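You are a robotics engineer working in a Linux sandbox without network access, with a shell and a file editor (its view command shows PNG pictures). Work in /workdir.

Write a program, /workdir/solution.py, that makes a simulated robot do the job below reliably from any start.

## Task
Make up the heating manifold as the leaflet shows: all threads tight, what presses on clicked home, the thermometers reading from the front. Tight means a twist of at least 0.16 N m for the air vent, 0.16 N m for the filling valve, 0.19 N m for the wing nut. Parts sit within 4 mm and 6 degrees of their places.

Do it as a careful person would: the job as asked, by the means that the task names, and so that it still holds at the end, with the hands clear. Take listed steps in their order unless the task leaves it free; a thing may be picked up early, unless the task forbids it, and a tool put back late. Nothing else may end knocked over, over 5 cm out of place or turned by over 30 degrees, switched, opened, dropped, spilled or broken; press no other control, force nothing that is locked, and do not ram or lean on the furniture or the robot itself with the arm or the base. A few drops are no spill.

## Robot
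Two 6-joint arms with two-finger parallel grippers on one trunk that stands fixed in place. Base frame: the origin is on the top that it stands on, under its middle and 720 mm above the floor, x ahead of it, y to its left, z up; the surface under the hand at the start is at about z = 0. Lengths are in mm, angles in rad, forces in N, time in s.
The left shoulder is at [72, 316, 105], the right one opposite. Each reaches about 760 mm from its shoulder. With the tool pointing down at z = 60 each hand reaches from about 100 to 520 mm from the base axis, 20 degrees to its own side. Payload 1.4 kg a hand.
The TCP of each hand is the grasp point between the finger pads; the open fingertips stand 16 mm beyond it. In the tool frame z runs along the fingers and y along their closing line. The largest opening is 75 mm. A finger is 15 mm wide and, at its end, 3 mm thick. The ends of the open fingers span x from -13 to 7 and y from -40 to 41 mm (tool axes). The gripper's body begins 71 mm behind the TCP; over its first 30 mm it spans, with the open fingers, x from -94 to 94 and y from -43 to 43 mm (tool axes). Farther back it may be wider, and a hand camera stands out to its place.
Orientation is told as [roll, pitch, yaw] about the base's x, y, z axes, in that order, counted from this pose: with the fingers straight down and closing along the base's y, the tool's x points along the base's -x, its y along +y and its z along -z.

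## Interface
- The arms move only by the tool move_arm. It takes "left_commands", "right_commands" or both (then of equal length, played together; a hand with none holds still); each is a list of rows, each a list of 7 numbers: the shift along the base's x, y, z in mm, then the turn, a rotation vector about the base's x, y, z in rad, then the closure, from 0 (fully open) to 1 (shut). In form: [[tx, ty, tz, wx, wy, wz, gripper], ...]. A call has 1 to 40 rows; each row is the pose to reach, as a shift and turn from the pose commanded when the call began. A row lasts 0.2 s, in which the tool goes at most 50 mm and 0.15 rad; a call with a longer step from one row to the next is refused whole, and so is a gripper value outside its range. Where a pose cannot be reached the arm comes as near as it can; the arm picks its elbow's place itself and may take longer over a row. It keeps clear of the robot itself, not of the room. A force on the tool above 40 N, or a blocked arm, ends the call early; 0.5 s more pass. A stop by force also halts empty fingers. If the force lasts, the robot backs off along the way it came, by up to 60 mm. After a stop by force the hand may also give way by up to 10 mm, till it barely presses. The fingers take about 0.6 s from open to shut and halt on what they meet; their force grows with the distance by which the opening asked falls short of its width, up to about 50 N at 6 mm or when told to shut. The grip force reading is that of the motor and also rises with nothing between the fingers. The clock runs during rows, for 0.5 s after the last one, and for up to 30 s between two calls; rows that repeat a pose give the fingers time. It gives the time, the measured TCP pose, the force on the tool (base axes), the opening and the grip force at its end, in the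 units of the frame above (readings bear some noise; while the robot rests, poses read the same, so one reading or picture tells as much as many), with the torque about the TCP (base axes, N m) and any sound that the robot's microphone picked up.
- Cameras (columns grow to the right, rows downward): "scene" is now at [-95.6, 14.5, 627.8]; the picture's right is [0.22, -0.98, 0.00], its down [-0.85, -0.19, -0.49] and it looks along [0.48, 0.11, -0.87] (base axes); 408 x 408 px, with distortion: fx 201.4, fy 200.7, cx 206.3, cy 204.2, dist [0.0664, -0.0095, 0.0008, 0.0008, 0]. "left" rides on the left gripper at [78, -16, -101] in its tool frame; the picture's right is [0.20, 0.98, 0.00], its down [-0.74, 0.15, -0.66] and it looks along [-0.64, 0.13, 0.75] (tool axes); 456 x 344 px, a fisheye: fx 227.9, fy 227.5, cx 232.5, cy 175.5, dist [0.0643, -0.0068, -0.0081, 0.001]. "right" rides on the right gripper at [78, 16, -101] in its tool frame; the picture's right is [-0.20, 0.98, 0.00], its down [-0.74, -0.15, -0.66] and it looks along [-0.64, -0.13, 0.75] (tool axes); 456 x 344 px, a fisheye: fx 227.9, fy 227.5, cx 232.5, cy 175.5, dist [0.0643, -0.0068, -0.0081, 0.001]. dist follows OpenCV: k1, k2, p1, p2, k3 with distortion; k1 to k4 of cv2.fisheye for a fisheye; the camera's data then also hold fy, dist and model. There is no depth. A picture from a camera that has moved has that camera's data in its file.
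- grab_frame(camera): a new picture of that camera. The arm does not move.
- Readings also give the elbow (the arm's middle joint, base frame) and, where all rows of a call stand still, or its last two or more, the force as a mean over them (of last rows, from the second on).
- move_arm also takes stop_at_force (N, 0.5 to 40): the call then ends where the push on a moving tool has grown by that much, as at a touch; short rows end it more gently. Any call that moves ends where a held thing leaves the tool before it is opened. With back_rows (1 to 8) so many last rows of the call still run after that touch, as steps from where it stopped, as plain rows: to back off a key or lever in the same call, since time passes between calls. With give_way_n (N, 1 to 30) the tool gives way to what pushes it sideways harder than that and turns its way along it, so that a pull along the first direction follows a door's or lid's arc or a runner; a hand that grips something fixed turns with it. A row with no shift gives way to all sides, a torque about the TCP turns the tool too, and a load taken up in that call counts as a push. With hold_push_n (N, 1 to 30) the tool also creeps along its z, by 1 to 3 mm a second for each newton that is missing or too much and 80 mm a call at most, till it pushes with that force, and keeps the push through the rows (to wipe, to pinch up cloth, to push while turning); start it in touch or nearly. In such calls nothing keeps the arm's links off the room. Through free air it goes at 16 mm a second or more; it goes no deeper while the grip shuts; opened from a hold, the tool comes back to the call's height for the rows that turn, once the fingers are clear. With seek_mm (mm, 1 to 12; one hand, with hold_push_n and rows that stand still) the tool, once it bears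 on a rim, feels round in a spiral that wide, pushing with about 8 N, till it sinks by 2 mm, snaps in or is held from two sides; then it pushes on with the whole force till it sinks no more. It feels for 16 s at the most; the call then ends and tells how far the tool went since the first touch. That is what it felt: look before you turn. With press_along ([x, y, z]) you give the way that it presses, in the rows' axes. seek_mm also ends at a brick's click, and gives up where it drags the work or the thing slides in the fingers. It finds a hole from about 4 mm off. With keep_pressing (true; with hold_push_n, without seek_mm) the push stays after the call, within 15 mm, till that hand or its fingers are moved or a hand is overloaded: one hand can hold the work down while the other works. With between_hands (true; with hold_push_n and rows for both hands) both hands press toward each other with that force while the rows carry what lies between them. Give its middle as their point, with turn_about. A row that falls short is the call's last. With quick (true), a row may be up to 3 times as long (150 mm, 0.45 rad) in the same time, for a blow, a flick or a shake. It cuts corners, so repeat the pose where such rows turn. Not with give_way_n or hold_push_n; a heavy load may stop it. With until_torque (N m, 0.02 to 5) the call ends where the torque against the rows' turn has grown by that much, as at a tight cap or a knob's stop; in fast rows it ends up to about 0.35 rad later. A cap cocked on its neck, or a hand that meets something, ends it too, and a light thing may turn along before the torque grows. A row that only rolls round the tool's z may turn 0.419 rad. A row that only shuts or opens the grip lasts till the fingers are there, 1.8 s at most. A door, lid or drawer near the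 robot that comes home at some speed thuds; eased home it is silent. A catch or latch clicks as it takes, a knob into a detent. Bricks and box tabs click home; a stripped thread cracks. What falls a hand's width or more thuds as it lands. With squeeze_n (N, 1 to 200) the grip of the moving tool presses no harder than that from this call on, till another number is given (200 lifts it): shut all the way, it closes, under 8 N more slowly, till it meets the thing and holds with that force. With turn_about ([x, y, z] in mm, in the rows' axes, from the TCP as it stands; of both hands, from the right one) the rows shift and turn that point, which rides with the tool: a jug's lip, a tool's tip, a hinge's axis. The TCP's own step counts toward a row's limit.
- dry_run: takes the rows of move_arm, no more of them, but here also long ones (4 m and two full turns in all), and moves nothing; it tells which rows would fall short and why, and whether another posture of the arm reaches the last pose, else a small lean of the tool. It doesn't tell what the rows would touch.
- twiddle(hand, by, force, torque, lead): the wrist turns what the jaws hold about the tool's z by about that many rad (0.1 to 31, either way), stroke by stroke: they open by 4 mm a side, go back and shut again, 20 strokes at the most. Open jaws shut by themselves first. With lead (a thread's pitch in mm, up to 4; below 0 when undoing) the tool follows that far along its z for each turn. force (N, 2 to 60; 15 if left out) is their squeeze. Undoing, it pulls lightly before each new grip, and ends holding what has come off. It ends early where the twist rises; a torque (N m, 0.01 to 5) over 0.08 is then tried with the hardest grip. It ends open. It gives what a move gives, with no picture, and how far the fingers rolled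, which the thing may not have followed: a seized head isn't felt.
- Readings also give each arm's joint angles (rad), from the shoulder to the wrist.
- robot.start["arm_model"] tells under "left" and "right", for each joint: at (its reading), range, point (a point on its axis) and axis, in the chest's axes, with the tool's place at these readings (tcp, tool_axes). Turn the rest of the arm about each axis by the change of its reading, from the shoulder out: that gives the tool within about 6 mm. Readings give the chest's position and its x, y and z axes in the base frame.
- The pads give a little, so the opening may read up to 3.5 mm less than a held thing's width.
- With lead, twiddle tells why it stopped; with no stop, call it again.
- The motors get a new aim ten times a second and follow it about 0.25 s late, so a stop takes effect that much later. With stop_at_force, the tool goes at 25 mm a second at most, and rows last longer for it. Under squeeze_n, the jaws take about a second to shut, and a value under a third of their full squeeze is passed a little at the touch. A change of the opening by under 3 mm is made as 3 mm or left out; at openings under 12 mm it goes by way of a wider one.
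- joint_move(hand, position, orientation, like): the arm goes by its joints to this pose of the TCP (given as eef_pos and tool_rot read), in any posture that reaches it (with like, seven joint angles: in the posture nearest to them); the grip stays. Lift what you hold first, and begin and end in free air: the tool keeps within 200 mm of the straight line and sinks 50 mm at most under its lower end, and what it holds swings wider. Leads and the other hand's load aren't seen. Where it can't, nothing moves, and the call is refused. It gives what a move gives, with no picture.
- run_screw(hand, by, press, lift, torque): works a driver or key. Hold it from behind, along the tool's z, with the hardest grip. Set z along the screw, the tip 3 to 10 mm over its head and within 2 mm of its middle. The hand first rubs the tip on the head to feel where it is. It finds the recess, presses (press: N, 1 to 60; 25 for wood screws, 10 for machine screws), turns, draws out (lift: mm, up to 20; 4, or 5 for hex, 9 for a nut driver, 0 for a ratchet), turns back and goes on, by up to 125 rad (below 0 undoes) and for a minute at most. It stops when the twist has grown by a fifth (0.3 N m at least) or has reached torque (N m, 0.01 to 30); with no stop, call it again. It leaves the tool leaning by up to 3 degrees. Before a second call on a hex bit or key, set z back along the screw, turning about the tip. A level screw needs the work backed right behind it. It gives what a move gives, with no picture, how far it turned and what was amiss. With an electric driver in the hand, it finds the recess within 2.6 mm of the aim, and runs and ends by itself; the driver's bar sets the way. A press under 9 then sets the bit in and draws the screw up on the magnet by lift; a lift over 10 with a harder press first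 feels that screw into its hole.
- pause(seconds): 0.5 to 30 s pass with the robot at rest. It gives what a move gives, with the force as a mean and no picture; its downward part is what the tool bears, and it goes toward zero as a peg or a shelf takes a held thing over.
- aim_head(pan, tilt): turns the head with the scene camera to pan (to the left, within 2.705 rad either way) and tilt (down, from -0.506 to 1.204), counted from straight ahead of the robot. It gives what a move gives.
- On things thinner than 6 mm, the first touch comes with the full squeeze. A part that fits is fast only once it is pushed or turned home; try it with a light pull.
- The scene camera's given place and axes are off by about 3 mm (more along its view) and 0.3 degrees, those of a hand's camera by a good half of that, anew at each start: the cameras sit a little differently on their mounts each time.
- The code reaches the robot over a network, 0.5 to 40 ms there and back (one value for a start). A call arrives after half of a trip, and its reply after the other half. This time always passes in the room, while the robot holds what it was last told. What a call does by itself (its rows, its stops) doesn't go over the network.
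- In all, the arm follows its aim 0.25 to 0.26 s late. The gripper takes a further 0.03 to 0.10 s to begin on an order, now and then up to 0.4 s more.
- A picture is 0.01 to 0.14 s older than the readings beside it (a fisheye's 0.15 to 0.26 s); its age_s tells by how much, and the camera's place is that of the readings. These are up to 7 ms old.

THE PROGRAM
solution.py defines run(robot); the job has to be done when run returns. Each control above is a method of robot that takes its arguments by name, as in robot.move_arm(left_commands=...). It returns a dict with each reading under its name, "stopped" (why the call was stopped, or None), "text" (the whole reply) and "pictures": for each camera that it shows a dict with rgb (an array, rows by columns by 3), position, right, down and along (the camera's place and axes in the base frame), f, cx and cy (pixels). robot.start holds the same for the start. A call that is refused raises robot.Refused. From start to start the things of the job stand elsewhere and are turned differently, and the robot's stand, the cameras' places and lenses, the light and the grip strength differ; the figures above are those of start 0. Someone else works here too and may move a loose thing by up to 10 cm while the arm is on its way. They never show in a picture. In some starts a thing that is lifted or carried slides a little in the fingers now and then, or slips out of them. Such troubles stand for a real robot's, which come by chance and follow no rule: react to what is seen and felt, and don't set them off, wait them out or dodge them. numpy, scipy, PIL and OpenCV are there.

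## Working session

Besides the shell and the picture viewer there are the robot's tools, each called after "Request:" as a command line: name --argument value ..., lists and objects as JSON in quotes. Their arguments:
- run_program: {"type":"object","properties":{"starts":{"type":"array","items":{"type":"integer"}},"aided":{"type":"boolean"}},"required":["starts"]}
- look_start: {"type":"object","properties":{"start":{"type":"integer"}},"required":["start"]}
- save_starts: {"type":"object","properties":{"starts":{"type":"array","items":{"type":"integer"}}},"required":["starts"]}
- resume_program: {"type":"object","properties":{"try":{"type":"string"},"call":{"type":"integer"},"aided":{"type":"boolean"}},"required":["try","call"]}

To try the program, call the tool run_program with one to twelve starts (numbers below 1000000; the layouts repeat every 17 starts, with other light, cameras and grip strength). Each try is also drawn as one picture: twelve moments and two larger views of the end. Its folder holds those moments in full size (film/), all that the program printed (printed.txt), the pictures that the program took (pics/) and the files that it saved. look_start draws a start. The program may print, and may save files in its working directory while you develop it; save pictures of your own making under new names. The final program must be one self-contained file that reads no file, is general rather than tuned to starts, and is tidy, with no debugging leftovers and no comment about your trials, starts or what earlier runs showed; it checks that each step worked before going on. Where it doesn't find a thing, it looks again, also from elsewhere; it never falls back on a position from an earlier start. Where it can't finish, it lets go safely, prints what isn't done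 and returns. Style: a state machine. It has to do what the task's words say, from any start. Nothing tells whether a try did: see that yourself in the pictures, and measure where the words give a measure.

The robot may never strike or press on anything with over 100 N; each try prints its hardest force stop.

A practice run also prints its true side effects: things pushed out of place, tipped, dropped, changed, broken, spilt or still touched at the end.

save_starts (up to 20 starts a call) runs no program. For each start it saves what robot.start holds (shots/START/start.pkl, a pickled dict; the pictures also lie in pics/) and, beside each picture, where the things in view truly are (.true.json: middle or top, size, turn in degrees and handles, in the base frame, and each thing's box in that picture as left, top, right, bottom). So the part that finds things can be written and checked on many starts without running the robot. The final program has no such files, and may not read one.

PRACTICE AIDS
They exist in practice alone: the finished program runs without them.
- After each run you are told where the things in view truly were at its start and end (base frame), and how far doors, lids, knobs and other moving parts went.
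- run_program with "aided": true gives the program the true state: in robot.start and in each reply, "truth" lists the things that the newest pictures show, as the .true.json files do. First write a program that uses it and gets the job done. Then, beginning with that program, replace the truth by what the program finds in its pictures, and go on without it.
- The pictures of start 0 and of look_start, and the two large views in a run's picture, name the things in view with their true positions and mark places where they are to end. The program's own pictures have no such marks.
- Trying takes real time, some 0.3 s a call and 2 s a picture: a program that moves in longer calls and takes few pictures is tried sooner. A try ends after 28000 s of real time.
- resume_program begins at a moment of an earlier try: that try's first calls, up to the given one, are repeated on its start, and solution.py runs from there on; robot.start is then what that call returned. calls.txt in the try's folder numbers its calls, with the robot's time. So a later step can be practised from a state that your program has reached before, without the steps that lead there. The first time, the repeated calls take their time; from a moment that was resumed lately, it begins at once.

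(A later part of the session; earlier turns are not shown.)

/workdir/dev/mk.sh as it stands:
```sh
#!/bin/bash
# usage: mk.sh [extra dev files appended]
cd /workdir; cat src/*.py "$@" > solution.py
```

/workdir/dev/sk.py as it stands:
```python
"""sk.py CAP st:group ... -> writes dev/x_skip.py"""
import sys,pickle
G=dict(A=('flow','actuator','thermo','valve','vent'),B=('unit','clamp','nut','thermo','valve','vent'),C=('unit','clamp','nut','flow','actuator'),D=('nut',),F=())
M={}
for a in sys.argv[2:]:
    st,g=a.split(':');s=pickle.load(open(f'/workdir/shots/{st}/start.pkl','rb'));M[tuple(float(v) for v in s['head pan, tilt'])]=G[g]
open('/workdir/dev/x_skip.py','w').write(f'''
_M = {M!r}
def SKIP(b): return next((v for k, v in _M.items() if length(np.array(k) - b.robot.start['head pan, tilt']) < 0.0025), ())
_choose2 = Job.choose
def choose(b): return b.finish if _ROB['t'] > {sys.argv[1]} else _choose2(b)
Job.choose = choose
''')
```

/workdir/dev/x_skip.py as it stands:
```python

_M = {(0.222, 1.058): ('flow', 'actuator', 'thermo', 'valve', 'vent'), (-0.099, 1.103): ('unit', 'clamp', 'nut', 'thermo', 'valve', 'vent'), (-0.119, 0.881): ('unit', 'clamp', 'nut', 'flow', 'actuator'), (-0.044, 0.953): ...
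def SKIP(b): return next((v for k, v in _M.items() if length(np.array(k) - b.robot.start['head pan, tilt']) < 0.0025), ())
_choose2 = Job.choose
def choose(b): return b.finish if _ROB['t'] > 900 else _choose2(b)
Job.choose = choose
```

```bash
cd /workdir && cat src/l_job.py src/k_join.py
```

```text
# --------------------------------------------------------------------------------------------- the job

MOST_TRIES, MOST_SETBACKS = 14, 90


class Job(Joining):
    """The state machine. Each state is a method that gives the next one; any Trouble leads to recover.

    survey -> clear -> choose -> pick -> offer -> fasten -> check -> choose ... -> finish
    A part that is in the way, or can't be fitted as it lies, goes by set_down; one that is not found is sought in search.
    """

    def __init__(self, robot):
        super().__init__(robot)
        self.places = leaflet_places()
        self.place = self.move = self.trouble = None
        self.setbacks, self.in_a_row, self.shifts, self.searched = 0, 0, 0, False

    def run(self, state=None):
        state = state or self.survey
        while state is not None:
            try:
                log('STATE', state.__name__)
                state = state()
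            except (Trouble, self.robot.Refused) as trouble:
                say('trouble:', trouble)
                log('TROUBLE', trouble)
                self.trouble, self.setbacks, self.in_a_row = trouble, self.setbacks + 1, self.in_a_row + 1
                state = self.recover if self.setbacks < MOST_SETBACKS and self.in_a_row < 8 else self.finish

    def survey(self):
        self.take_stock()
        return self.clear

    def clear(self):
        """Moves parts away from where the bars will overhang the plate."""
        room = self.room
        for part in room.loose() * (not room.mounted()):
            margin = 8 if 'bar' in part.kind.name or part.kind is self.places[0].kind else 32
            if part.merit > 0.2 and self.shifts < 10 and room.from_bars(apply(part.pose, part.kind.hull)).min() < margin:
                self.place = next(place for place in self.places if place.kind is part.kind)
                self.move, self.shifts = self.planner.plan(part, self.place.pose(room.plate), 1), self.shifts + 1
                log('CLEAR', part.kind.name, part.middle, self.move and self.move.cost)
                if self.move is not None:
                    return self.pick
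        return self.choose

    def choose(self):
        """Takes up the leaflet's next step and plans the next move for it."""
        room = self.room
        place = next((place for place in self.places if not place.done and place.tries < MOST_TRIES), None)
        if place is None or place.base is not None and not place.base.done:
            return self.finish
        if place is not self.place:
            self.planner.barred, self.searched = [], False
        self.place, self.in_a_row = place, 0
        place.tries += 1
        parts = [place.part] if place.part else sorted(room.loose(place.kind), key=lambda part: -part.merit)
        parts = [part for part in parts if part.merit > 0.2] or parts[:self.searched]
        self.move = None
        for part in sorted(parts, key=lambda part: length(part.middle - room.plate.pose[:3, 3]) - 400 * min(part.merit, 0.5)):
            move = self.planner.plan(part, place.pose(room.plate))
            if move is not None and (self.move is None or move.cost < self.move.cost):
                self.move = move
            if self.move is not None and self.move.cost < REGRASP_COST + 2:
                break
        if self.move is not None:
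            m = self.move
            log('PLAN', place.label, m.part.middle, 'merit', m.part.merit, m.arm.hand, 'cost', m.cost, 'final', m.stops is None, 'tilt', angle_between((m.part.pose @ m.part.kind.grasps[m.number])[:3, 2], -EZ))
            return self.pick
        log('NO PLAN', place.label, [part.middle for part in parts])
        self.planner.barred = []
        for part in parts:
            if part.place is None:
                self.forget(part, part.middle)
        return self.search

    def search(self):
        self.look_for(self.place.kind, self.trail)
        self.searched = True
        self.place.tries += 2 * (not self.room.loose(self.place.kind))
        return self.choose

    def pick(self):
        arm, part = self.move.arm, self.move.part
        self.take_hold(self.move)
        self.in_a_row = 0
        if part.place is not None:
            arm.heard = ''
            self.sight_seat(arm, self.place)
            return self.fasten
        arm.rise(HOVER)
        self.measure_hold(arm, arm.look())
        return self.offer if self.move.stops is None else self.set_down

    def set_down(self):
        self.lay_down(self.move.arm, self.move.stops)
        return self.clear

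    def offer(self):
        self.put_on(self.move.arm, self.place)
        self.place.part, self.move.part.place = self.move.part, self.place
        return self.fasten

    def fasten(self):
        arm, place = self.move.arm, self.place
        if place.kind.joint == 'lay':
            place.fast = True
        else:
            place.fast = self.press_home(arm, place) if place.kind.joint == 'press' else self.screw_home(arm, place)
        self.let_go(arm, self.left_at(arm))
        return self.check

    def left_at(self, arm):
        """Where the load stands on its place."""
        place = self.place
        turn = heading((inverse(place.seen) @ arm.tool() @ arm.held)[:3, 0]) * (place.kind.joint == 'screw')
        return shift(z=max(0, self.above(arm, place)) * (not place.fast)) @ place.pose(self.room.plate) @ place.turn @ spin(EZ, turn)

    def check(self):
        """Looks at the part that has just been left on the manifold, and decides whether the step is done."""
        place, part = self.place, self.place.part
        seat = place.pose(self.room.plate) @ place.turn
        T = self.measure_seated(part, self.move.arm.look())
        if T is not None and place.kind.joint == 'lay':
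            place.fast = length(T[:3, 3]) < 4.5 and length(difference(T, np.eye(4))[3:]) < 0.1
        elif T is not None:
            place.fast &= length(T[:2, 3]) < 8 and angle_between(T[:3, 2], EZ) < 0.2
        if place.fast:
            place.done = True
            if T is not None and not place.kind.round:
                part.pose = seat @ shift(*T[:2, 3] * ('bar' in place.label)) @ spin(EZ, heading(T[:3, 0]))
            say('done:', place.label)
            log('DONE', place.label)
        elif T is None:
            self.forget(part, part.middle)
        else:
            part.pose = seat @ T
            if place.kind.joint == 'lay' or T[2, 3] > place.kind.entry - 2:
                part.place = place.part = None
            place.tries += 2
        return self.choose

    def recover(self):
        """Frees the arms after a setback, and goes on from what the hand then holds."""
        for arm in self.arms:
            part, place = arm.load, self.place
            if part is not None and part.place is not None:
                if self.above(arm, place) < place.kind.entry - 1 or arm.width < 3:
                    place.fast = arm.snapped()
                    part.pose, arm.load = self.left_at(arm), None
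                else:
                    part.place = place.part = None
            if arm.load is None and place is not None and place.part is not None and arm is self.move.arm and not place.done:
                arm.back_off(HOVER, max(arm.opening, place.kind.widths[0] + 16))
                return self.check
            if arm.adrift:
                arm.back_off(30, 0 if arm.load else max(arm.opening, arm.width + 16))
            if arm.load is not None and arm.width < 3:
                self.forget(part, arm.tool()[:3, 3])
                arm.load = None
        if not self.calibrated:
            return self.survey
        if isinstance(self.trouble, Unseen):
            self.planner.barred.append((self.move.arm, self.move.arm.q))
            self.find_manifold()
        if self.move is None or self.move.arm.load is None:
            return self.clear
        if self.move.stops is None and self.in_a_row < 2 and not isinstance(self.trouble, NoWay):
            return self.offer
        self.move.stops = self.refuges(self.move.part)
        return self.set_down

    def refuges(self, part):
        """Poses on the bench in which the load would lie as it did when it was taken up."""
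        T = part.settled(part.middle + EZ)
        stops = self.planner.stations(part, [shift(*-T[:2, 3]) @ T])[0][0]
        if self.in_a_row > 3:
            self.planner.barred = []
        return np.r_[stops, T[None]] if self.room.from_bars(T[:3, 3]) > 40 else stops

    def finish(self):
        """Takes the hands clear, with nothing in them, and says what is not done."""
        for arm in self.arms:
            try:
                if arm.load is not None and arm.load.place is None:
                    self.lay_down(arm, self.refuges(arm.load))
                elif arm.load is not None or arm.adrift:
                    arm.load = None
                    arm.back_off(HOVER, arm.width + 16)
                self.park(arm)
            except (Trouble, self.robot.Refused) as trouble:
                say('trouble:', trouble)
        undone = [place.label for place in self.places if not place.done]
        say('not done: ' + ', '.join(undone) if undone else 'the manifold is made up')


def run(robot):
    Job(robot).run()


# -------------------------------------------------------------------------------------- joining parts

STROKE = np.array([spin(EZ, -0.1 * k) for k in range(45)])
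STRAINED, TIGHT = 0.36, 0.6


def upright(T):
    return shift(*T[:3, 3]) @ spin(EZ, heading(T[:3, 0]))


class Joining(Handling):
    """Fitting parts to the manifold."""

    def __init__(self, robot):
        super().__init__(robot)
        self.built = None, None

    def manifold(self):
        """The shape of the plate with all that sits on it."""
        plate, mounted = self.room.plate, self.room.mounted()
        key = [part.pose.tobytes() for part in mounted]
        if key != self.built[0]:
            self.built = key, Shape([solid for body in [plate] + mounted
                                     for solid in moved(body.shape.solids, inverse(plate.pose) @ body.pose)], 4)
        return self.built[1]

    def shift_manifold(self, T):
        """Takes note that the plate lies at T."""
        step = shift(z=-T[2, 3]) @ upright(T) @ inverse(self.room.plate.pose)
        log('   SHIFT', difference(step @ self.room.plate.pose, self.room.plate.pose))
        for body in [self.room.plate] + self.room.mounted():
            body.pose = step @ body.pose

    def find_manifold(self):
        """Looks with the head's camera whether the plate has been moved."""
        for arm in self.arms:
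            self.park(arm)
        covered = any(part.kind.name == 'blue bar' for part in self.room.mounted())
        key = (-BAR_X, 140, BAR_Z + BLOCK_TOP) if covered else (-BAR_X, 60, PLATE_TOP)
        found = self.find_fixture(self.head_sweep(0.0, []), self.manifold(), key, BLUE, [15, 15, 2, 0.005, 0.005, 0.1],
                                  (5, 3, 2, 1.5), 0.55)
        if found is not None and length(difference(found.pose, self.room.plate.pose) / np.repeat([8, 0.04], 3)) > 1:
            self.shift_manifold(found.pose)

    def sight_place(self, picture, place):
        """Where the picture shows this place to be, in the frame of the arm's readings; None if it can't be made out."""
        room, arm = self.room, picture.arm
        hand = picture.hand + ([] if arm.load is None else [(arm.load.shape, inverse(arm.mount) @ arm.held)])
        others = hand + in_camera(picture, [body for body in room.bodies(room.plate) if body.place is None])
        T = inverse(picture.pose) @ room.plate.pose
        starts = [T] + [T @ shift(*step) for step in np.vstack([np.eye(3), -np.eye(3)]) * 7]
        prior = information([5] * 3 + [0.015] * 3, lever=-T[:3, 3])
        fit = fit_widely(picture, self.manifold(), starts, prior, others, WIDE_SPANS, T, 0.7)
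        off = difference(picture.pose @ fit.pose, room.plate.pose)
        log('   manifold sup', fit.support, 'n', fit.count, 'off', off)
        if fit.support < 0.45 or fit.count < 60:
            return None
        if fit.support > 0.6 and fit.count > 150 and (length(off[:2]) > 6 or abs(off[5]) > 0.025):
            self.shift_manifold(picture.pose @ fit.pose)
        if place.base is None:
            return picture.pose @ fit.pose @ place.local
        bar = place.base.part
        T = fit.pose @ inverse(room.plate.pose) @ bar.pose
        around = hand + [(body.shape, T @ inverse(bar.pose) @ body.pose) for body in room.bodies(bar)]
        prior = information([1.5, 1.5, 0.4, 0.002, 0.01, 0.006], T[:3, :3])
        fit = fit_edges(picture, bar.shape, T, prior, around, spans=(4, 2.5, 2))
        log('   base sup', fit.support, 'n', fit.count, 'off', difference(inverse(T) @ fit.pose, np.eye(4)))
        return picture.pose @ (fit.pose if fit.support > 0.5 else T) @ place.local

    def sight_seat(self, arm, place):
        """Takes a picture and measures the load and its seat in it."""
        picture = arm.look()
        self.measure_hold(arm, picture)
        seen = self.sight_place(picture, place)
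        if seen is None and place.seen is None:
            raise Unseen('the manifold cannot be made out')
        place.seen = place.seen if seen is None else seen @ place.turn
        log('   SEEN', difference(arm.tool() @ arm.held, place.seen), 'view', heading(picture.pose[:3, 2]) - heading(self.room.plate.pose[:3, 0]))

    @staticmethod
    def above(arm, place):
        """How far the load is above its seat."""
        return (arm.tool() @ arm.held - place.seen)[2, 3]

    def entered(self, arm, place):
        """Looks whether the load has gone onto its seat, rather than resting on the rim."""
        self.sight_seat(arm, place)
        aside = length((arm.tool() @ arm.held - place.seen)[:2, 3])
        return aside < 5 and self.above(arm, place) < (4.5 if place.kind.joint == 'lay' else place.kind.entry - 2.5)

    def put_on(self, arm, place):
        """Brings the load over its seat and lowers it on, feeling for the way where it lands on the rim."""
        kind, place.seen = place.kind, None
        place.turn = kind.turns[self.carry(arm, place.pose(self.room.plate) @ kind.turns, True, kind.entry + 22)]
        slack = np.array([0.5, 0.5, 2, 0.025, 0.025, 0.5 if len(kind.turns) > 2 else 0.012 if kind.dial else 0.008])

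        def over_rim(aside=(0, 0)):
            return shift(*aside, kind.entry - 1) @ place.seen @ inverse(arm.held)

        def lower():
            foot = arm.held[:3, 3]
            if kind.entry < 10 or arm.lower(place.seen[2, 3] + kind.entry - 9, foot) < 4:
                arm.lower(place.seen[2, 3] - 2, foot)
            log('  lowered', difference(arm.tool() @ arm.held, place.seen), 'F', arm.push)

        self.sight_seat(arm, place)
        arm.approach(over_rim(), arm.held[:3, 3], slack, 9)
        for attempt in range(6):
            aside = 1.2 * (attempt > 1) * np.array([cos(2.4 * attempt), sin(2.4 * attempt)])
            for _ in range(3):
                self.sight_seat(arm, place)
                start = arm.correction(over_rim(aside), arm.held[:3, 3], slack)[1]
                miss = arm.steer(over_rim(aside), arm.held[:3, 3], slack)
                log('  steered', miss, 'from', start)
                if length(miss[:2]) < 1.2 and length(start[:2]) < 4:
                    break
            arm.heard = ''
            lower()
            if self.entered(arm, place):
                return
            miss = (place.seen - arm.tool() @ arm.held)[:2, 3]
            if length(miss) < 5:
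                arm.scrub(arm.held[:3, 3], 2.0 + 0.3 * attempt, 0.015 * (len(kind.turns) < 3 and not kind.dial), heading(miss))
                lower()
                if self.entered(arm, place):
                    return
            arm.rise(max(kind.entry + 9 - self.above(arm, place), 6))
            arm.anchor()
        raise Trouble(f'the {kind.name} does not go onto its place')

    def press_home(self, arm, place):
        """Presses the load till it snaps; says whether it is home."""
        for most in (28, 32, 35):
            if arm.snapped():
                break
            arm.bear_down(arm.held[:3, 3], most)
            if not self.entered(arm, place) and not arm.snapped():
                place.part.place = place.part = None
                raise Trouble(f'the {place.kind.name} sits on the rim')
        return arm.snapped()

    def strokes(self, arm, T, grips):
        """For a part at T and each grasp: the postures of a clockwise stroke, and how many of them can be reached."""
        q = arm.joints((T @ STROKE)[None] @ grips[:, None])
        smooth = np.abs(np.diff(q, axis=1, prepend=q[:, :1])).max(2) < 0.4
        return q, np.cumprod((leeway(q) > 0.06) & (q[..., 2] > 0.5) & smooth, 1).sum(1)

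    def clear_part(self, arm, part, q, opening):
        """How many of these postures, from the first on, leave the hand clear of all but the part."""
        return int(np.cumprod(self.room.clearance(arm, q, opening, part) > 1.5).sum())

    def stroke(self, arm, T, push, pace):
        """Turns the load, which stands at T, clockwise as far as the wrist goes, pace at a time, or till it is tight.

        Gives the angle, and whether it has come tight.
        """
        grip = inverse(T) @ arm.tool()
        (q,), (count,) = self.strokes(arm, T, grip[None])
        limit, point = 0.1 * (self.clear_part(arm, arm.load, q[:count], arm.width) - 1), apply(inverse(grip), 10 * EZ)
        angle, strained, rec = 0.0, 0, []
        while angle < limit and strained < 4 and not (strained > 1 and arm.twist > TIGHT):
            end = min(limit, angle + (0.04 if strained else pace))
            tools = np.array([T @ spin(EZ, -a) @ grip for a in np.linspace(angle, end, math.ceil((end - angle) / 0.11) + 1)])
            q = arm.joints(tools)
            ways = np.tanh(np.diff(q, axis=0) / (0.04 * (end - angle) / (len(q) - 1)))
            arm.send([arm.aim_for(p, way) + arm.lead(p, -push * EZ, point) for p, way in zip(q[1:], ways)], rest=1)
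            angle, lag = end, difference(arm.tool(), tools[-1])[5]
            strained = strained + 1 if arm.twist > STRAINED or lag > 0.06 else 0
            rec.append('%d/%d' % (lag * 1000, arm.twist * 100))
        log('   stroke', angle, 'of', limit, 'lag/M', ' '.join(rec), 'w', arm.width, arm.heard)
        tight = strained > 3 or strained > 1 and arm.twist > TIGHT
        arm.send([arm.aim_for(arm.q, 0)], rest=2)
        return angle, tight

    def wind_back(self, arm, T):
        """Lets go of the load, which stands at T, turns the hand back and takes hold of it again."""
        part, kind, old = arm.load, arm.load.kind, inverse(T) @ arm.tool()
        usable = np.nonzero(~kind.loose & (kind.grasps[:, 2, 2] < -0.85))[0]
        grips, opening = kind.grasps[usable], min(kind.size[:2].max() + 24, OPEN)
        q, count = self.strokes(arm, T, grips)
        merit = (np.minimum(count, 38) - 30 * (1 + grips[:, 2, 2]) - 8 * np.ptp(q[:, :25, :3], axis=1).sum(1)
                 - 14 * (kind.widths[usable] < kind.widths[0]) - 50 * (count < 5))
        for k in np.argsort(-merit)[:12]:
            back = (heading(grips[k][:3, 1]) - heading(old[:3, 1]) + 0.8) % (2 * pi) - 0.8
            rest = difference(spin(EZ, -back) @ grips[k], old)
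            path = arm.joints(np.array([shift(z=min(8, 60 * t)) @ T @ spin(EZ, t * back) @ nudged(old, t * rest)
                                        for t in np.linspace(0, 1, 14)[1:]]))
            if leeway(path).min() > 0 and self.clear_part(arm, part, np.r_[path, q[k, :1]], opening) > len(path):
                break
        else:
            raise Trouble(f'there is no room to turn the {kind.name}')
        arm.load, part.pose = None, T
        arm.grip(opening)
        arm.follow(path)
        arm.anchor()
        arm.steer(T @ grips[k], PAD, GRASP_SLACK, 4)
        arm.lower(apply(T @ grips[k], PAD)[2], PAD)
        arm.grip(0)
        log('   regrip back %.2f tilt %.2f' % (back, math.acos(-grips[k][2, 2])), difference(arm.tool(), T @ grips[k]), 'w', arm.width)
        if abs(arm.width - kind.widths[usable[k]] + 1) > 5:
            raise Trouble(f'the fingers did not close on the {kind.name} as they should')
        arm.load, arm.held = part, inverse(arm.tool()) @ T

    def screw_home(self, arm, place):
        """Turns the load, stroke by stroke, till it is tight; says whether it is."""
        def standing():
            T = upright(arm.tool() @ arm.held)
            return shift(*(place.seen - T)[:2, 3]) @ T

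        total, low = 0.0, 0.0
        for number in range(40):
            height = self.above(arm, place)
            pace = 0.7 if height > 4 and number else 0.3 if place.kind.round else 0.2
            angle, tight = self.stroke(arm, standing(), 6 if number < 2 else 2, pace)
            if not self.entered(arm, place) and number == 0:
                place.part.place = place.part = None
                raise Trouble(f'the {place.kind.name} sits on the rim')
            total, low = total + angle, low + angle * (height < 2)
            log('   turned', total, 'above', self.above(arm, place), 'tight', tight)
            if tight and self.above(arm, place) < 3 or low > 25:
                return tight
            self.wind_back(arm, standing())
        return False

    def measure_seated(self, part, picture):
        """How a part that has been left on the manifold lies, relative to its place; None if it isn't made out there."""
        room, place = self.room, part.place
        seen = self.sight_place(picture, place)
        seen = inverse(picture.pose) @ (place.seen if seen is None else seen @ place.turn)
        to_camera = seen @ inverse(place.pose(room.plate) @ place.turn)
        others = picture.hand + [(body.shape, to_camera @ body.pose) for body in room.bodies(part)]
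        starts = [to_camera @ shift(z=z) @ part.pose for z in (0, 4, place.kind.entry)]
        fit = max((fit_widely(picture, part.shape, [T @ turn for T in starts], information([3, 3, 3, 0.05, 0.05, 0.05]), others,
                              (8, 5, 3, 2, 2)) for turn in part.kind.mix_ups), key=lambda fit: fit.count)
        T = inverse(picture.pose @ seen) @ dial_upright(part, picture, picture.pose @ fit.pose)
        log('   seated', part.kind.name, 'sup', fit.support, 'n', fit.count, 'off', difference(place.turn @ T, place.turn))
        return T if fit.support > 0.4 and fit.count > 10 else None
```

```bash
cd /workdir && python3 dev/sk.py 1500 0:A 3:A 1:B 2:C 7:C && dev/mk.sh dev/logger.py dev/x_skip.py && python3 -c "import solution" && rm -f log.txt pics.pkl
```

```text
(no output)
```

Request:
run_program --starts '[0,3,1,2,7]'

```text
start 0: the program ran to its end; ended at 1354 s after 863 calls; force stops 0; side effects: wj wing nut is still touched; picture: runs/017_start0/film.png
truly, at the start (base frame, mm): red-ended bar middle [202.0, 432.0, 26.0], turned -78.0 degrees; blue-ended bar middle [109.0, 13.0, 26.0], turned -93.0 degrees; clamp middle [449.0, -227.0, 9.0], turned 5.0 degrees; clamp middle [505.0, -210.0, 9.0], turned -170.0 degrees; control unit middle [576.0, 375.0, 17.0], turned -169.0 degrees; wing nut middle [279.0, -251.0, 9.0], turned 54.0 degrees; wing nut middle [351.0, -192.0, 9.0], turned -136.0 degrees; flow meter middle [394.0, 242.0, 28.0], turned -68.0 degrees; flow meter middle [304.0, 242.0, 28.0], turned -82.0 degrees; flow meter middle [455.0, 278.0, 28.0], turned -86.0 degrees; flow meter middle [380.0, 436.0, 28.0], turned -64.0 degrees; actuator middle [224.0, -174.0, 20.0], turned 118.0 degrees;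 actuator middle [557.0, -421.0, 20.0], turned -146.0 degrees; actuator middle [324.0, -416.0, 20.0], turned 114.0 degrees; actuator middle [420.0, -413.0, 20.0], turned 158.0 degrees; red thermometer middle [521.0, 276.0, 13.0], turned -65.0 degrees
truly, at the end (base frame, mm): red-ended bar middle [445.0, 58.0, 45.0], turned -90.0 degrees; blue-ended bar middle [335.0, 58.0, 45.0], turned -90.0 degrees; clamp middle [398.0, -71.0, 55.0], turned 89.0 degrees; clamp middle [399.0, 169.0, 56.0], turned -90.0 degrees; control unit middle [513.0, 50.0, 21.0], turned 90.0 degrees; wing nut middle [193.0, -122.0, 58.0], turned 16.0 degrees; wing nut middle [399.0, -70.0, 75.0], turned 109.0 degrees; flow meter middle [229.0, 149.0, 28.0], turned -52.0 degrees; flow meter middle [202.0, 51.0, 28.0], turned -40.0 degrees; flow meter middle [307.0, 370.0, 28.0], turned -91.0 degrees; flow meter middle [380.0, 436.0, 28.0], turned -64.0 degrees; actuator middle [224.0, -174.0, 20.0], turned 118.0 degrees; actuator middle [557.0, -421.0, 20.0], turned -146.0 degrees; actuator middle [420.0, -413.0, 20.0], turned 158.0 degrees; red thermometer middle [521.0, 276.0, 13.0], turned -65.0 degrees; blue thermometer middle [438.0, 350.0, 13.0], turned -89.0 degrees
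done: control unit
done: red bar
done: blue bar
done: right clamp
done: left clamp
done: right wing nut
trouble: the right arm was stopped (stopped in row 15 (right hand): the held thing left the tool; the commanded pose is now the measured one)
trouble: there is no room to set the wing nut down
trouble: there is no room to set the wing nut down
trouble: there is no room to set the wing nut down
trouble: there is no room to set the wing nut down
trouble: there is no room to set the wing nut down
trouble: there is no room to set the wing nut down
trouble: there is no room to set the wing nut down
trouble: there is no room to set the wing nut down
trouble: there is no room to set the wing nut down
not done: left wing nut, flow meter 1, flow meter 2, flow meter 3, flow meter 4, actuator 1, actuator 2, actuator 3, actuator 4, red thermometer, blue thermometer, filling valve, air vent

start 3: the program ran to its end; ended at 1721 s after 1126 calls; force stops 0; side effects: none; picture: runs/017_start3/film.png
truly, at the start (base frame, mm): red-ended bar middle [204.0, 232.0, 26.0], turned -100.0 degrees; blue-ended bar middle [156.0, -184.0, 26.0], turned -91.0 degrees; clamp middle [588.0, -498.0, 9.0], turned 87.0 degrees; clamp middle [470.0, -274.0, 9.0], turned 1.0 degrees; control unit middle [453.0, 379.0, 17.0], turned -9.0 degrees; wing nut middle [409.0, -220.0, 9.0], turned 142.0 degrees; wing nut middle [360.0, -403.0, 9.0], turned 37.0 degrees; flow meter middle [429.0, 289.0, 28.0], turned -122.0 degrees; flow meter middle [301.0, 193.0, 28.0], turned -113.0 degrees; flow meter middle [331.0, 309.0, 28.0], turned -82.0 degrees; flow meter middle [335.0, 382.0, 12.0], turned -3.0 degrees; actuator middle [287.0, -280.0, 20.0], turned -81.0 degrees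; actuator middle [379.0, -508.0, 20.0], turned 139.0 degrees; actuator middle [406.0, -318.0, 20.0], turned 47.0 degrees; actuator middle [528.0, -388.0, 20.0], turned 155.0 degrees; red thermometer middle [529.0, 201.0, 13.0], turned -125.0 degrees
truly, at the end (base frame, mm): red-ended bar middle [446.0, 8.0, 45.0], turned -90.0 degrees; blue-ended bar middle [337.0, 10.0, 45.0], turned -90.0 degrees; clamp middle [401.0, 120.0, 55.0], turned 90.0 degrees; clamp middle [399.0, -120.0, 55.0], turned -90.0 degrees; control unit middle [514.0, 1.0, 21.0], turned -90.0 degrees; wing nut middle [400.0, -119.0, 75.0], turned -97.0 degrees; wing nut middle [400.0, 121.0, 75.0], turned 54.0 degrees; flow meter middle [429.0, 289.0, 28.0], turned -122.0 degrees; flow meter middle [440.0, 471.0, 28.0], turned -82.0 degrees; flow meter middle [331.0, 309.0, 28.0], turned -82.0 degrees; flow meter middle [335.0, 382.0, 13.0], turned -3.0 degrees; actuator middle [287.0, -280.0, 20.0], turned -81.0 degrees; actuator middle [379.0, -508.0, 20.0], turned 139.0 degrees; actuator middle [411.0, -321.0, 20.0], turned -36.0 degrees; actuator middle [528.0, -388.0, 20.0], turned 155.0 degrees; red thermometer middle [529.0, 201.0, 13.0], turned -125.0 degrees
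trouble: the red thermometer lies otherwise than thought
done: control unit
done: red bar
done: blue bar
done: right clamp
done: left clamp
done: right wing nut
trouble: the wing nut lies otherwise than thought
done: left wing nut
not done: flow meter 1, flow meter 2, flow meter 3, flow meter 4, actuator 1, actuator 2, actuator 3, actuator 4, red thermometer, blue thermometer, filling valve, air vent

start 1: the program ran to its end; ended at 1407 s after 882 calls; force stops 0; side effects: none; picture: runs/017_start1/film.png
truly, at the start (base frame, mm): red-ended bar middle [199.0, 191.0, 26.0], turned -84.0 degrees; blue-ended bar middle [167.0, -303.0, 26.0], turned -90.0 degrees; clamp middle [402.0, -315.0, 9.0], turned 14.0 degrees; clamp middle [534.0, -320.0, 9.0], turned -149.0 degrees; control unit middle [472.0, 420.0, 17.0], turned 51.0 degrees; wing nut middle [392.0, -484.0, 9.0], turned -39.0 degrees; wing nut middle [510.0, -559.0, 9.0], turned -44.0 degrees; flow meter middle [315.0, 196.0, 28.0], turned -117.0 degrees; flow meter middle [361.0, 249.0, 12.0], turned 3.0 degrees; flow meter middle [343.0, 305.0, 28.0], turned -98.0 degrees; flow meter middle [366.0, 375.0, 28.0], turned -80.0 degrees; actuator middle [246.0, -71.0, 20.0], turned -14.0 degrees; actuator middle [259.0, -228.0, 20.0], turned -67.0 degrees; actuator middle [324.0, -413.0, 25.0], turned -120.0 degrees; actuator middle [235.0, -410.0, 20.0], turned 88.0 degrees; red thermometer middle [412.0, 178.0, 13.0], turned -75.0 degrees
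truly, at the end (base frame, mm): red-ended bar middle [446.0, -43.0, 45.0], turned -90.0 degrees; blue-ended bar middle [337.0, -38.0, 45.0], turned -90.0 degrees; clamp middle [450.0, -375.0, 9.0], turned -119.0 degrees; clamp middle [478.0, -303.0, 9.0], turned -90.0 degrees; control unit middle [472.0, 420.0, 17.0], turned 51.0 degrees; wing nut middle [392.0, -484.0, 9.0], turned -39.0 degrees; wing nut middle [510.0, -559.0, 9.0], turned -44.0 degrees; flow meter middle [455.0, 23.0, 86.0], turned 171.0 degrees; flow meter middle [454.0, -127.0, 86.0], turned 146.0 degrees; flow meter middle [455.0, -26.0, 87.0], turned 144.0 degrees; flow meter middle [454.0, -77.0, 86.0], turned -69.0 degrees; actuator middle [345.0, -122.0, 83.0], turned 31.0 degrees; actuator middle [345.0, -22.0, 83.0], turned -76.0 degrees; actuator middle [345.0, 28.0, 83.0], turned -83.0 degrees; actuator middle [345.0, -72.0, 83.0], turned -49.0 degrees; red thermometer middle [277.0, 395.0, 13.0], turned -89.0 degrees
done: red bar
done: blue bar
done: flow meter 1
done: flow meter 2
done: flow meter 3
done: flow meter 4
done: actuator 1
done: actuator 2
done: actuator 3
trouble: the right arm has no clear way
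done: actuator 4
not done: control unit, right clamp, left clamp, right wing nut, left wing nut, red thermometer, blue thermometer, filling valve, air vent

start 2: the program ran to its end; ended at 1603 s after 987 calls; force stops 1, the hardest at 40 N; side effects: none; picture: runs/017_start2/film.png
truly, at the start (base frame, mm): red-ended bar middle [213.0, 182.0, 26.0], turned -90.0 degrees; blue-ended bar middle [178.0, -228.0, 26.0], turned 90.0 degrees; clamp middle [495.0, -423.0, 9.0], turned -93.0 degrees; clamp middle [239.0, -525.0, 9.0], turned 97.0 degrees; control unit middle [523.0, 273.0, 17.0], turned 165.0 degrees; wing nut middle [432.0, -369.0, 9.0], turned -11.0 degrees; wing nut middle [301.0, -413.0, 9.0], turned -28.0 degrees; flow meter middle [419.0, 183.0, 28.0], turned -86.0 degrees; flow meter middle [357.0, 187.0, 28.0], turned -102.0 degrees; flow meter middle [326.0, 282.0, 28.0], turned -120.0 degrees; flow meter middle [403.0, 361.0, 28.0], turned -79.0 degrees; actuator middle [480.0, -486.0, 20.0], turned 157.0 degrees; actuator middle [300.0, -266.0, 20.0], turned -108.0 degrees; actuator middle [424.0, -269.0, 20.0], turned -122.0 degrees; actuator middle [561.0, -513.0, 20.0], turned 169.0 degrees; red thermometer middle [477.0, 152.0, 13.0], turned -78.0 degrees
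truly, at the end (base frame, mm): red-ended bar middle [446.0, -39.0, 45.0], turned -90.0 degrees; blue-ended bar middle [336.0, -42.0, 45.0], turned -90.0 degrees; clamp middle [495.0, -423.0, 9.0], turned -93.0 degrees; clamp middle [239.0, -525.0, 9.0], turned 97.0 degrees; control unit middle [523.0, 273.0, 17.0], turned 165.0 degrees; wing nut middle [432.0, -369.0, 9.0], turned -11.0 degrees; wing nut middle [301.0, -413.0, 9.0], turned -28.0 degrees; flow meter middle [477.0, 400.0, 28.0], turned -73.0 degrees; flow meter middle [130.0, 104.0, 28.0], turned -87.0 degrees; flow meter middle [326.0, 282.0, 28.0], turned -120.0 degrees; flow meter middle [403.0, 361.0, 28.0], turned -79.0 degrees; actuator middle [480.0, -486.0, 20.0], turned 157.0 degrees; actuator middle [301.0, -319.0, 25.0], turned -123.0 degrees; actuator middle [374.0, -492.0, 25.0], turned 174.0 degrees; actuator middle [561.0, -513.0, 20.0], turned 169.0 degrees; red thermometer middle [455.0, 112.0, 74.0], turned -91.0 degrees
done: red bar
trouble: the right arm was stopped (it fell short)
trouble: the right arm has no clear way
done: blue bar
trouble: the left arm was stopped (stopped in row 4 (left hand): the force on the tool passed its limit at 40 N (the readings are from after the stop); the commanded pose is now the measured one)
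done: red thermometer
done: blue thermometer
trouble: the filling valve sits on the rim
done: filling valve
done: air vent
not done: control unit, right clamp, left clamp, right wing nut, left wing nut, flow meter 1, flow meter 2, flow meter 3, flow meter 4, actuator 1, actuator 2, actuator 3, actuator 4

start 7: the program ran to its end; ended at 587 s after 353 calls; force stops 0; side effects: none; picture: runs/017_start7/film.png
truly, at the start (base frame, mm): red-ended bar middle [199.0, 193.0, 26.0], turned 85.0 degrees; blue-ended bar middle [237.0, -244.0, 26.0], turned -86.0 degrees; clamp middle [415.0, -340.0, 9.0], turned 0.0 degrees; clamp middle [501.0, -397.0, 9.0], turned -176.0 degrees; control unit middle [578.0, 298.0, 17.0], turned 120.0 degrees; wing nut middle [453.0, -561.0, 9.0], turned 85.0 degrees; wing nut middle [603.0, -279.0, 9.0], turned 42.0 degrees; flow meter middle [322.0, 187.0, 28.0], turned -103.0 degrees; flow meter middle [298.0, 281.0, 28.0], turned -71.0 degrees; flow meter middle [338.0, 356.0, 28.0], turned -87.0 degrees; flow meter middle [357.0, 435.0, 12.0], turned 53.0 degrees; actuator middle [343.0, -253.0, 20.0], turned 32.0 degrees; actuator middle [358.0, -339.0, 20.0], turned -13.0 degrees; actuator middle [150.0, -494.0, 20.0], turned -59.0 degrees; actuator middle [334.0, -538.0, 20.0], turned 105.0 degrees; red thermometer middle [519.0, 195.0, 13.0], turned -71.0 degrees
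truly, at the end (base frame, mm): red-ended bar middle [199.0, 193.0, 26.0], turned 85.0 degrees; blue-ended bar middle [336.0, -40.0, 45.0], turned -90.0 degrees; clamp middle [427.0, -402.0, 9.0], turned 0.0 degrees; clamp middle [501.0, -397.0, 9.0], turned -176.0 degrees; control unit middle [578.0, 298.0, 17.0], turned 120.0 degrees; wing nut middle [453.0, -561.0, 9.0], turned 85.0 degrees; wing nut middle [603.0, -279.0, 9.0], turned 42.0 degrees; flow meter middle [450.0, 422.0, 28.0], turned -73.0 degrees; flow meter middle [298.0, 281.0, 28.0], turned -71.0 degrees; flow meter middle [338.0, 356.0, 28.0], turned -87.0 degrees; flow meter middle [357.0, 435.0, 12.0], turned 53.0 degrees; actuator middle [146.0, -133.0, 20.0], turned -154.0 degrees; actuator middle [358.0, -339.0, 20.0], turned -13.0 degrees; actuator middle [334.0, -538.0, 20.0], turned 105.0 degrees; red thermometer middle [519.0, 195.0, 13.0], turned -71.0 degrees; blue thermometer middle [426.0, 237.0, 13.0], turned -121.0 degrees
trouble: the fingers did not close on the actuator as they should
trouble: the actuator lies otherwise than thought
done: blue bar
not done: control unit, red bar, right clamp, left clamp, right wing nut, left wing nut, flow meter 1, flow meter 2, flow meter 3, flow meter 4, actuator 1, actuator 2, actuator 3, actuator 4, red thermometer, blue thermometer, filling valve, air vent
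```

```bash
cd /workdir && grep -n "STATE\|PLAN\|CLEAR\|TROUBLE\|DONE\|EXCEPTION" runs/017_start0/log.txt | grep -v "STATE" | cut -c1-150; echo; grep -n "PLAN\|CLEAR\|TROUBLE\|DONE\|EXCEPTION" runs/017_start7/log.txt | cut -c1-150
```

```text
9: 273 150 CLEAR clamp [448 -225 8.53] 4.17
23: 340 175 CLEAR clamp [504 -204 8.46] 4.15
35: 373 197 CLEAR flow meter [454 282 28.1] 4.52
52: 407 221 CLEAR flow meter [392 248 27.5] 4.56
64: 433 242 CLEAR flow meter [301 247 27.9] 4.61
79: 461 263 PLAN control unit [572 380 16.5] merit 0.893 left cost 1.3 final True tilt 0.393
124: 531 312 DONE control unit
127: 531 312 PLAN red bar [208 428 25.9] merit 0.483 left cost 17.3 final False tilt 0.45
137: 575 340 PLAN red bar [252 515 25] merit 0.799 left cost 0.553 final True tilt 0.388
159: 618 371 DONE red bar
162: 618 371 PLAN blue bar [115 4.63 26.7] merit 0.835 right cost 0.536 final True tilt 0.384
189: 668 405 DONE blue bar
192: 668 405 PLAN right clamp [401 -278 7.28] merit 0.942 right cost 0.001 final True tilt 0.007
224: 721 441 DONE right clamp
227: 721 441 PLAN left clamp [480 -276 6.49] merit 0.955 right cost 4.71 final False tilt 0.009
240: 751 463 PLAN left clamp [179 -76.4 9.66] merit 0.955 left cost 0 final True tilt 0.006
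263: 798 494 DONE left clamp
266: 798 494 PLAN right wing nut [349 -190 9.27] merit 0.873 right cost 8.11 final False tilt 0.785
280: 852 519 PLAN right wing nut [376 -224 11.6] merit 0.998 right cost 0.138 final True tilt 0.13
380:1293 830 DONE right wing nut
383:1293 830 PLAN left wing nut [280 -248 9.44] merit 0.927 right cost 12.2 final False tilt 0.131
392:1321 843 TROUBLE the right arm was stopped (stopped in row 15 (right hand): the held thing left the tool; the commanded pose is now the measured o
396:1325 846 NO PLAN left wing nut []
399:1330 850 PLAN left wing nut [189 -120 9.04] merit 0.997 right cost 8.87 final False tilt 0.393
407:1351 861 TROUBLE there is no room to set the wing nut down
410:1351 861 TROUBLE there is no room to set the wing nut down
413:1351 861 TROUBLE there is no room to set the wing nut down
416:1351 861 TROUBLE there is no room to set the wing nut down
419:1351 861 TROUBLE there is no room to set the wing nut down
422:1351 861 TROUBLE there is no room to set the wing nut down
425:1351 861 TROUBLE there is no room to set the wing nut down
428:1351 861 TROUBLE there is no room to set the wing nut down

9: 277 154 CLEAR clamp [417 -340 8.53] 4.59
24: 336 176 CLEAR actuator [344 -252 20.3] 11.2
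31: 365 193 TROUBLE the fingers did not close on the actuator as they should
34: 365 193 CLEAR actuator [346 -251 19.6] 11.1
39: 368 197 TROUBLE the actuator lies otherwise than thought
42: 368 197 CLEAR actuator [333 -241 21.1] 10.9
55: 396 218 CLEAR flow meter [324 190 28.1] 4.82
71: 429 241 NO PLAN red bar [array([191.64 , 205.615,  25.85 ])]
74: 434 245 NO PLAN red bar [array([193.891, 203.329,  25.85 ])]
77: 444 253 NO PLAN red bar [array([193.248, 204.929,  25.85 ])]
80: 448 257 NO PLAN red bar [array([194.108, 203.112,  25.85 ])]
83: 460 265 NO PLAN red bar [array([192.558, 205.579,  25.85 ])]
86: 468 269 NO PLAN red bar [array([193.744, 203.37 ,  25.85 ])]
89: 472 273 NO PLAN red bar [array([193.398, 203.648,  25.85 ])]
92: 477 277 NO PLAN red bar [array([192.988, 203.613,  25.85 ])]
95: 481 281 NO PLAN red bar [array([193.304, 203.91 ,  25.85 ])]
98: 486 285 NO PLAN red bar [array([193.238, 203.979,  25.85 ])]
101: 491 289 NO PLAN red bar [array([192.477, 203.449,  25.85 ])]
104: 512 305 NO PLAN red bar [array([192.342, 202.614,  25.85 ])]
107: 526 313 NO PLAN red bar [array([191.16 , 207.389,  25.85 ])]
110: 532 317 NO PLAN red bar [array([193.224, 202.864,  25.85 ])]
113: 537 321 PLAN blue bar [248 -251 27.3] merit 0.939 right cost 0.54 final True tilt 0.384
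135: 580 349 DONE blue bar
```

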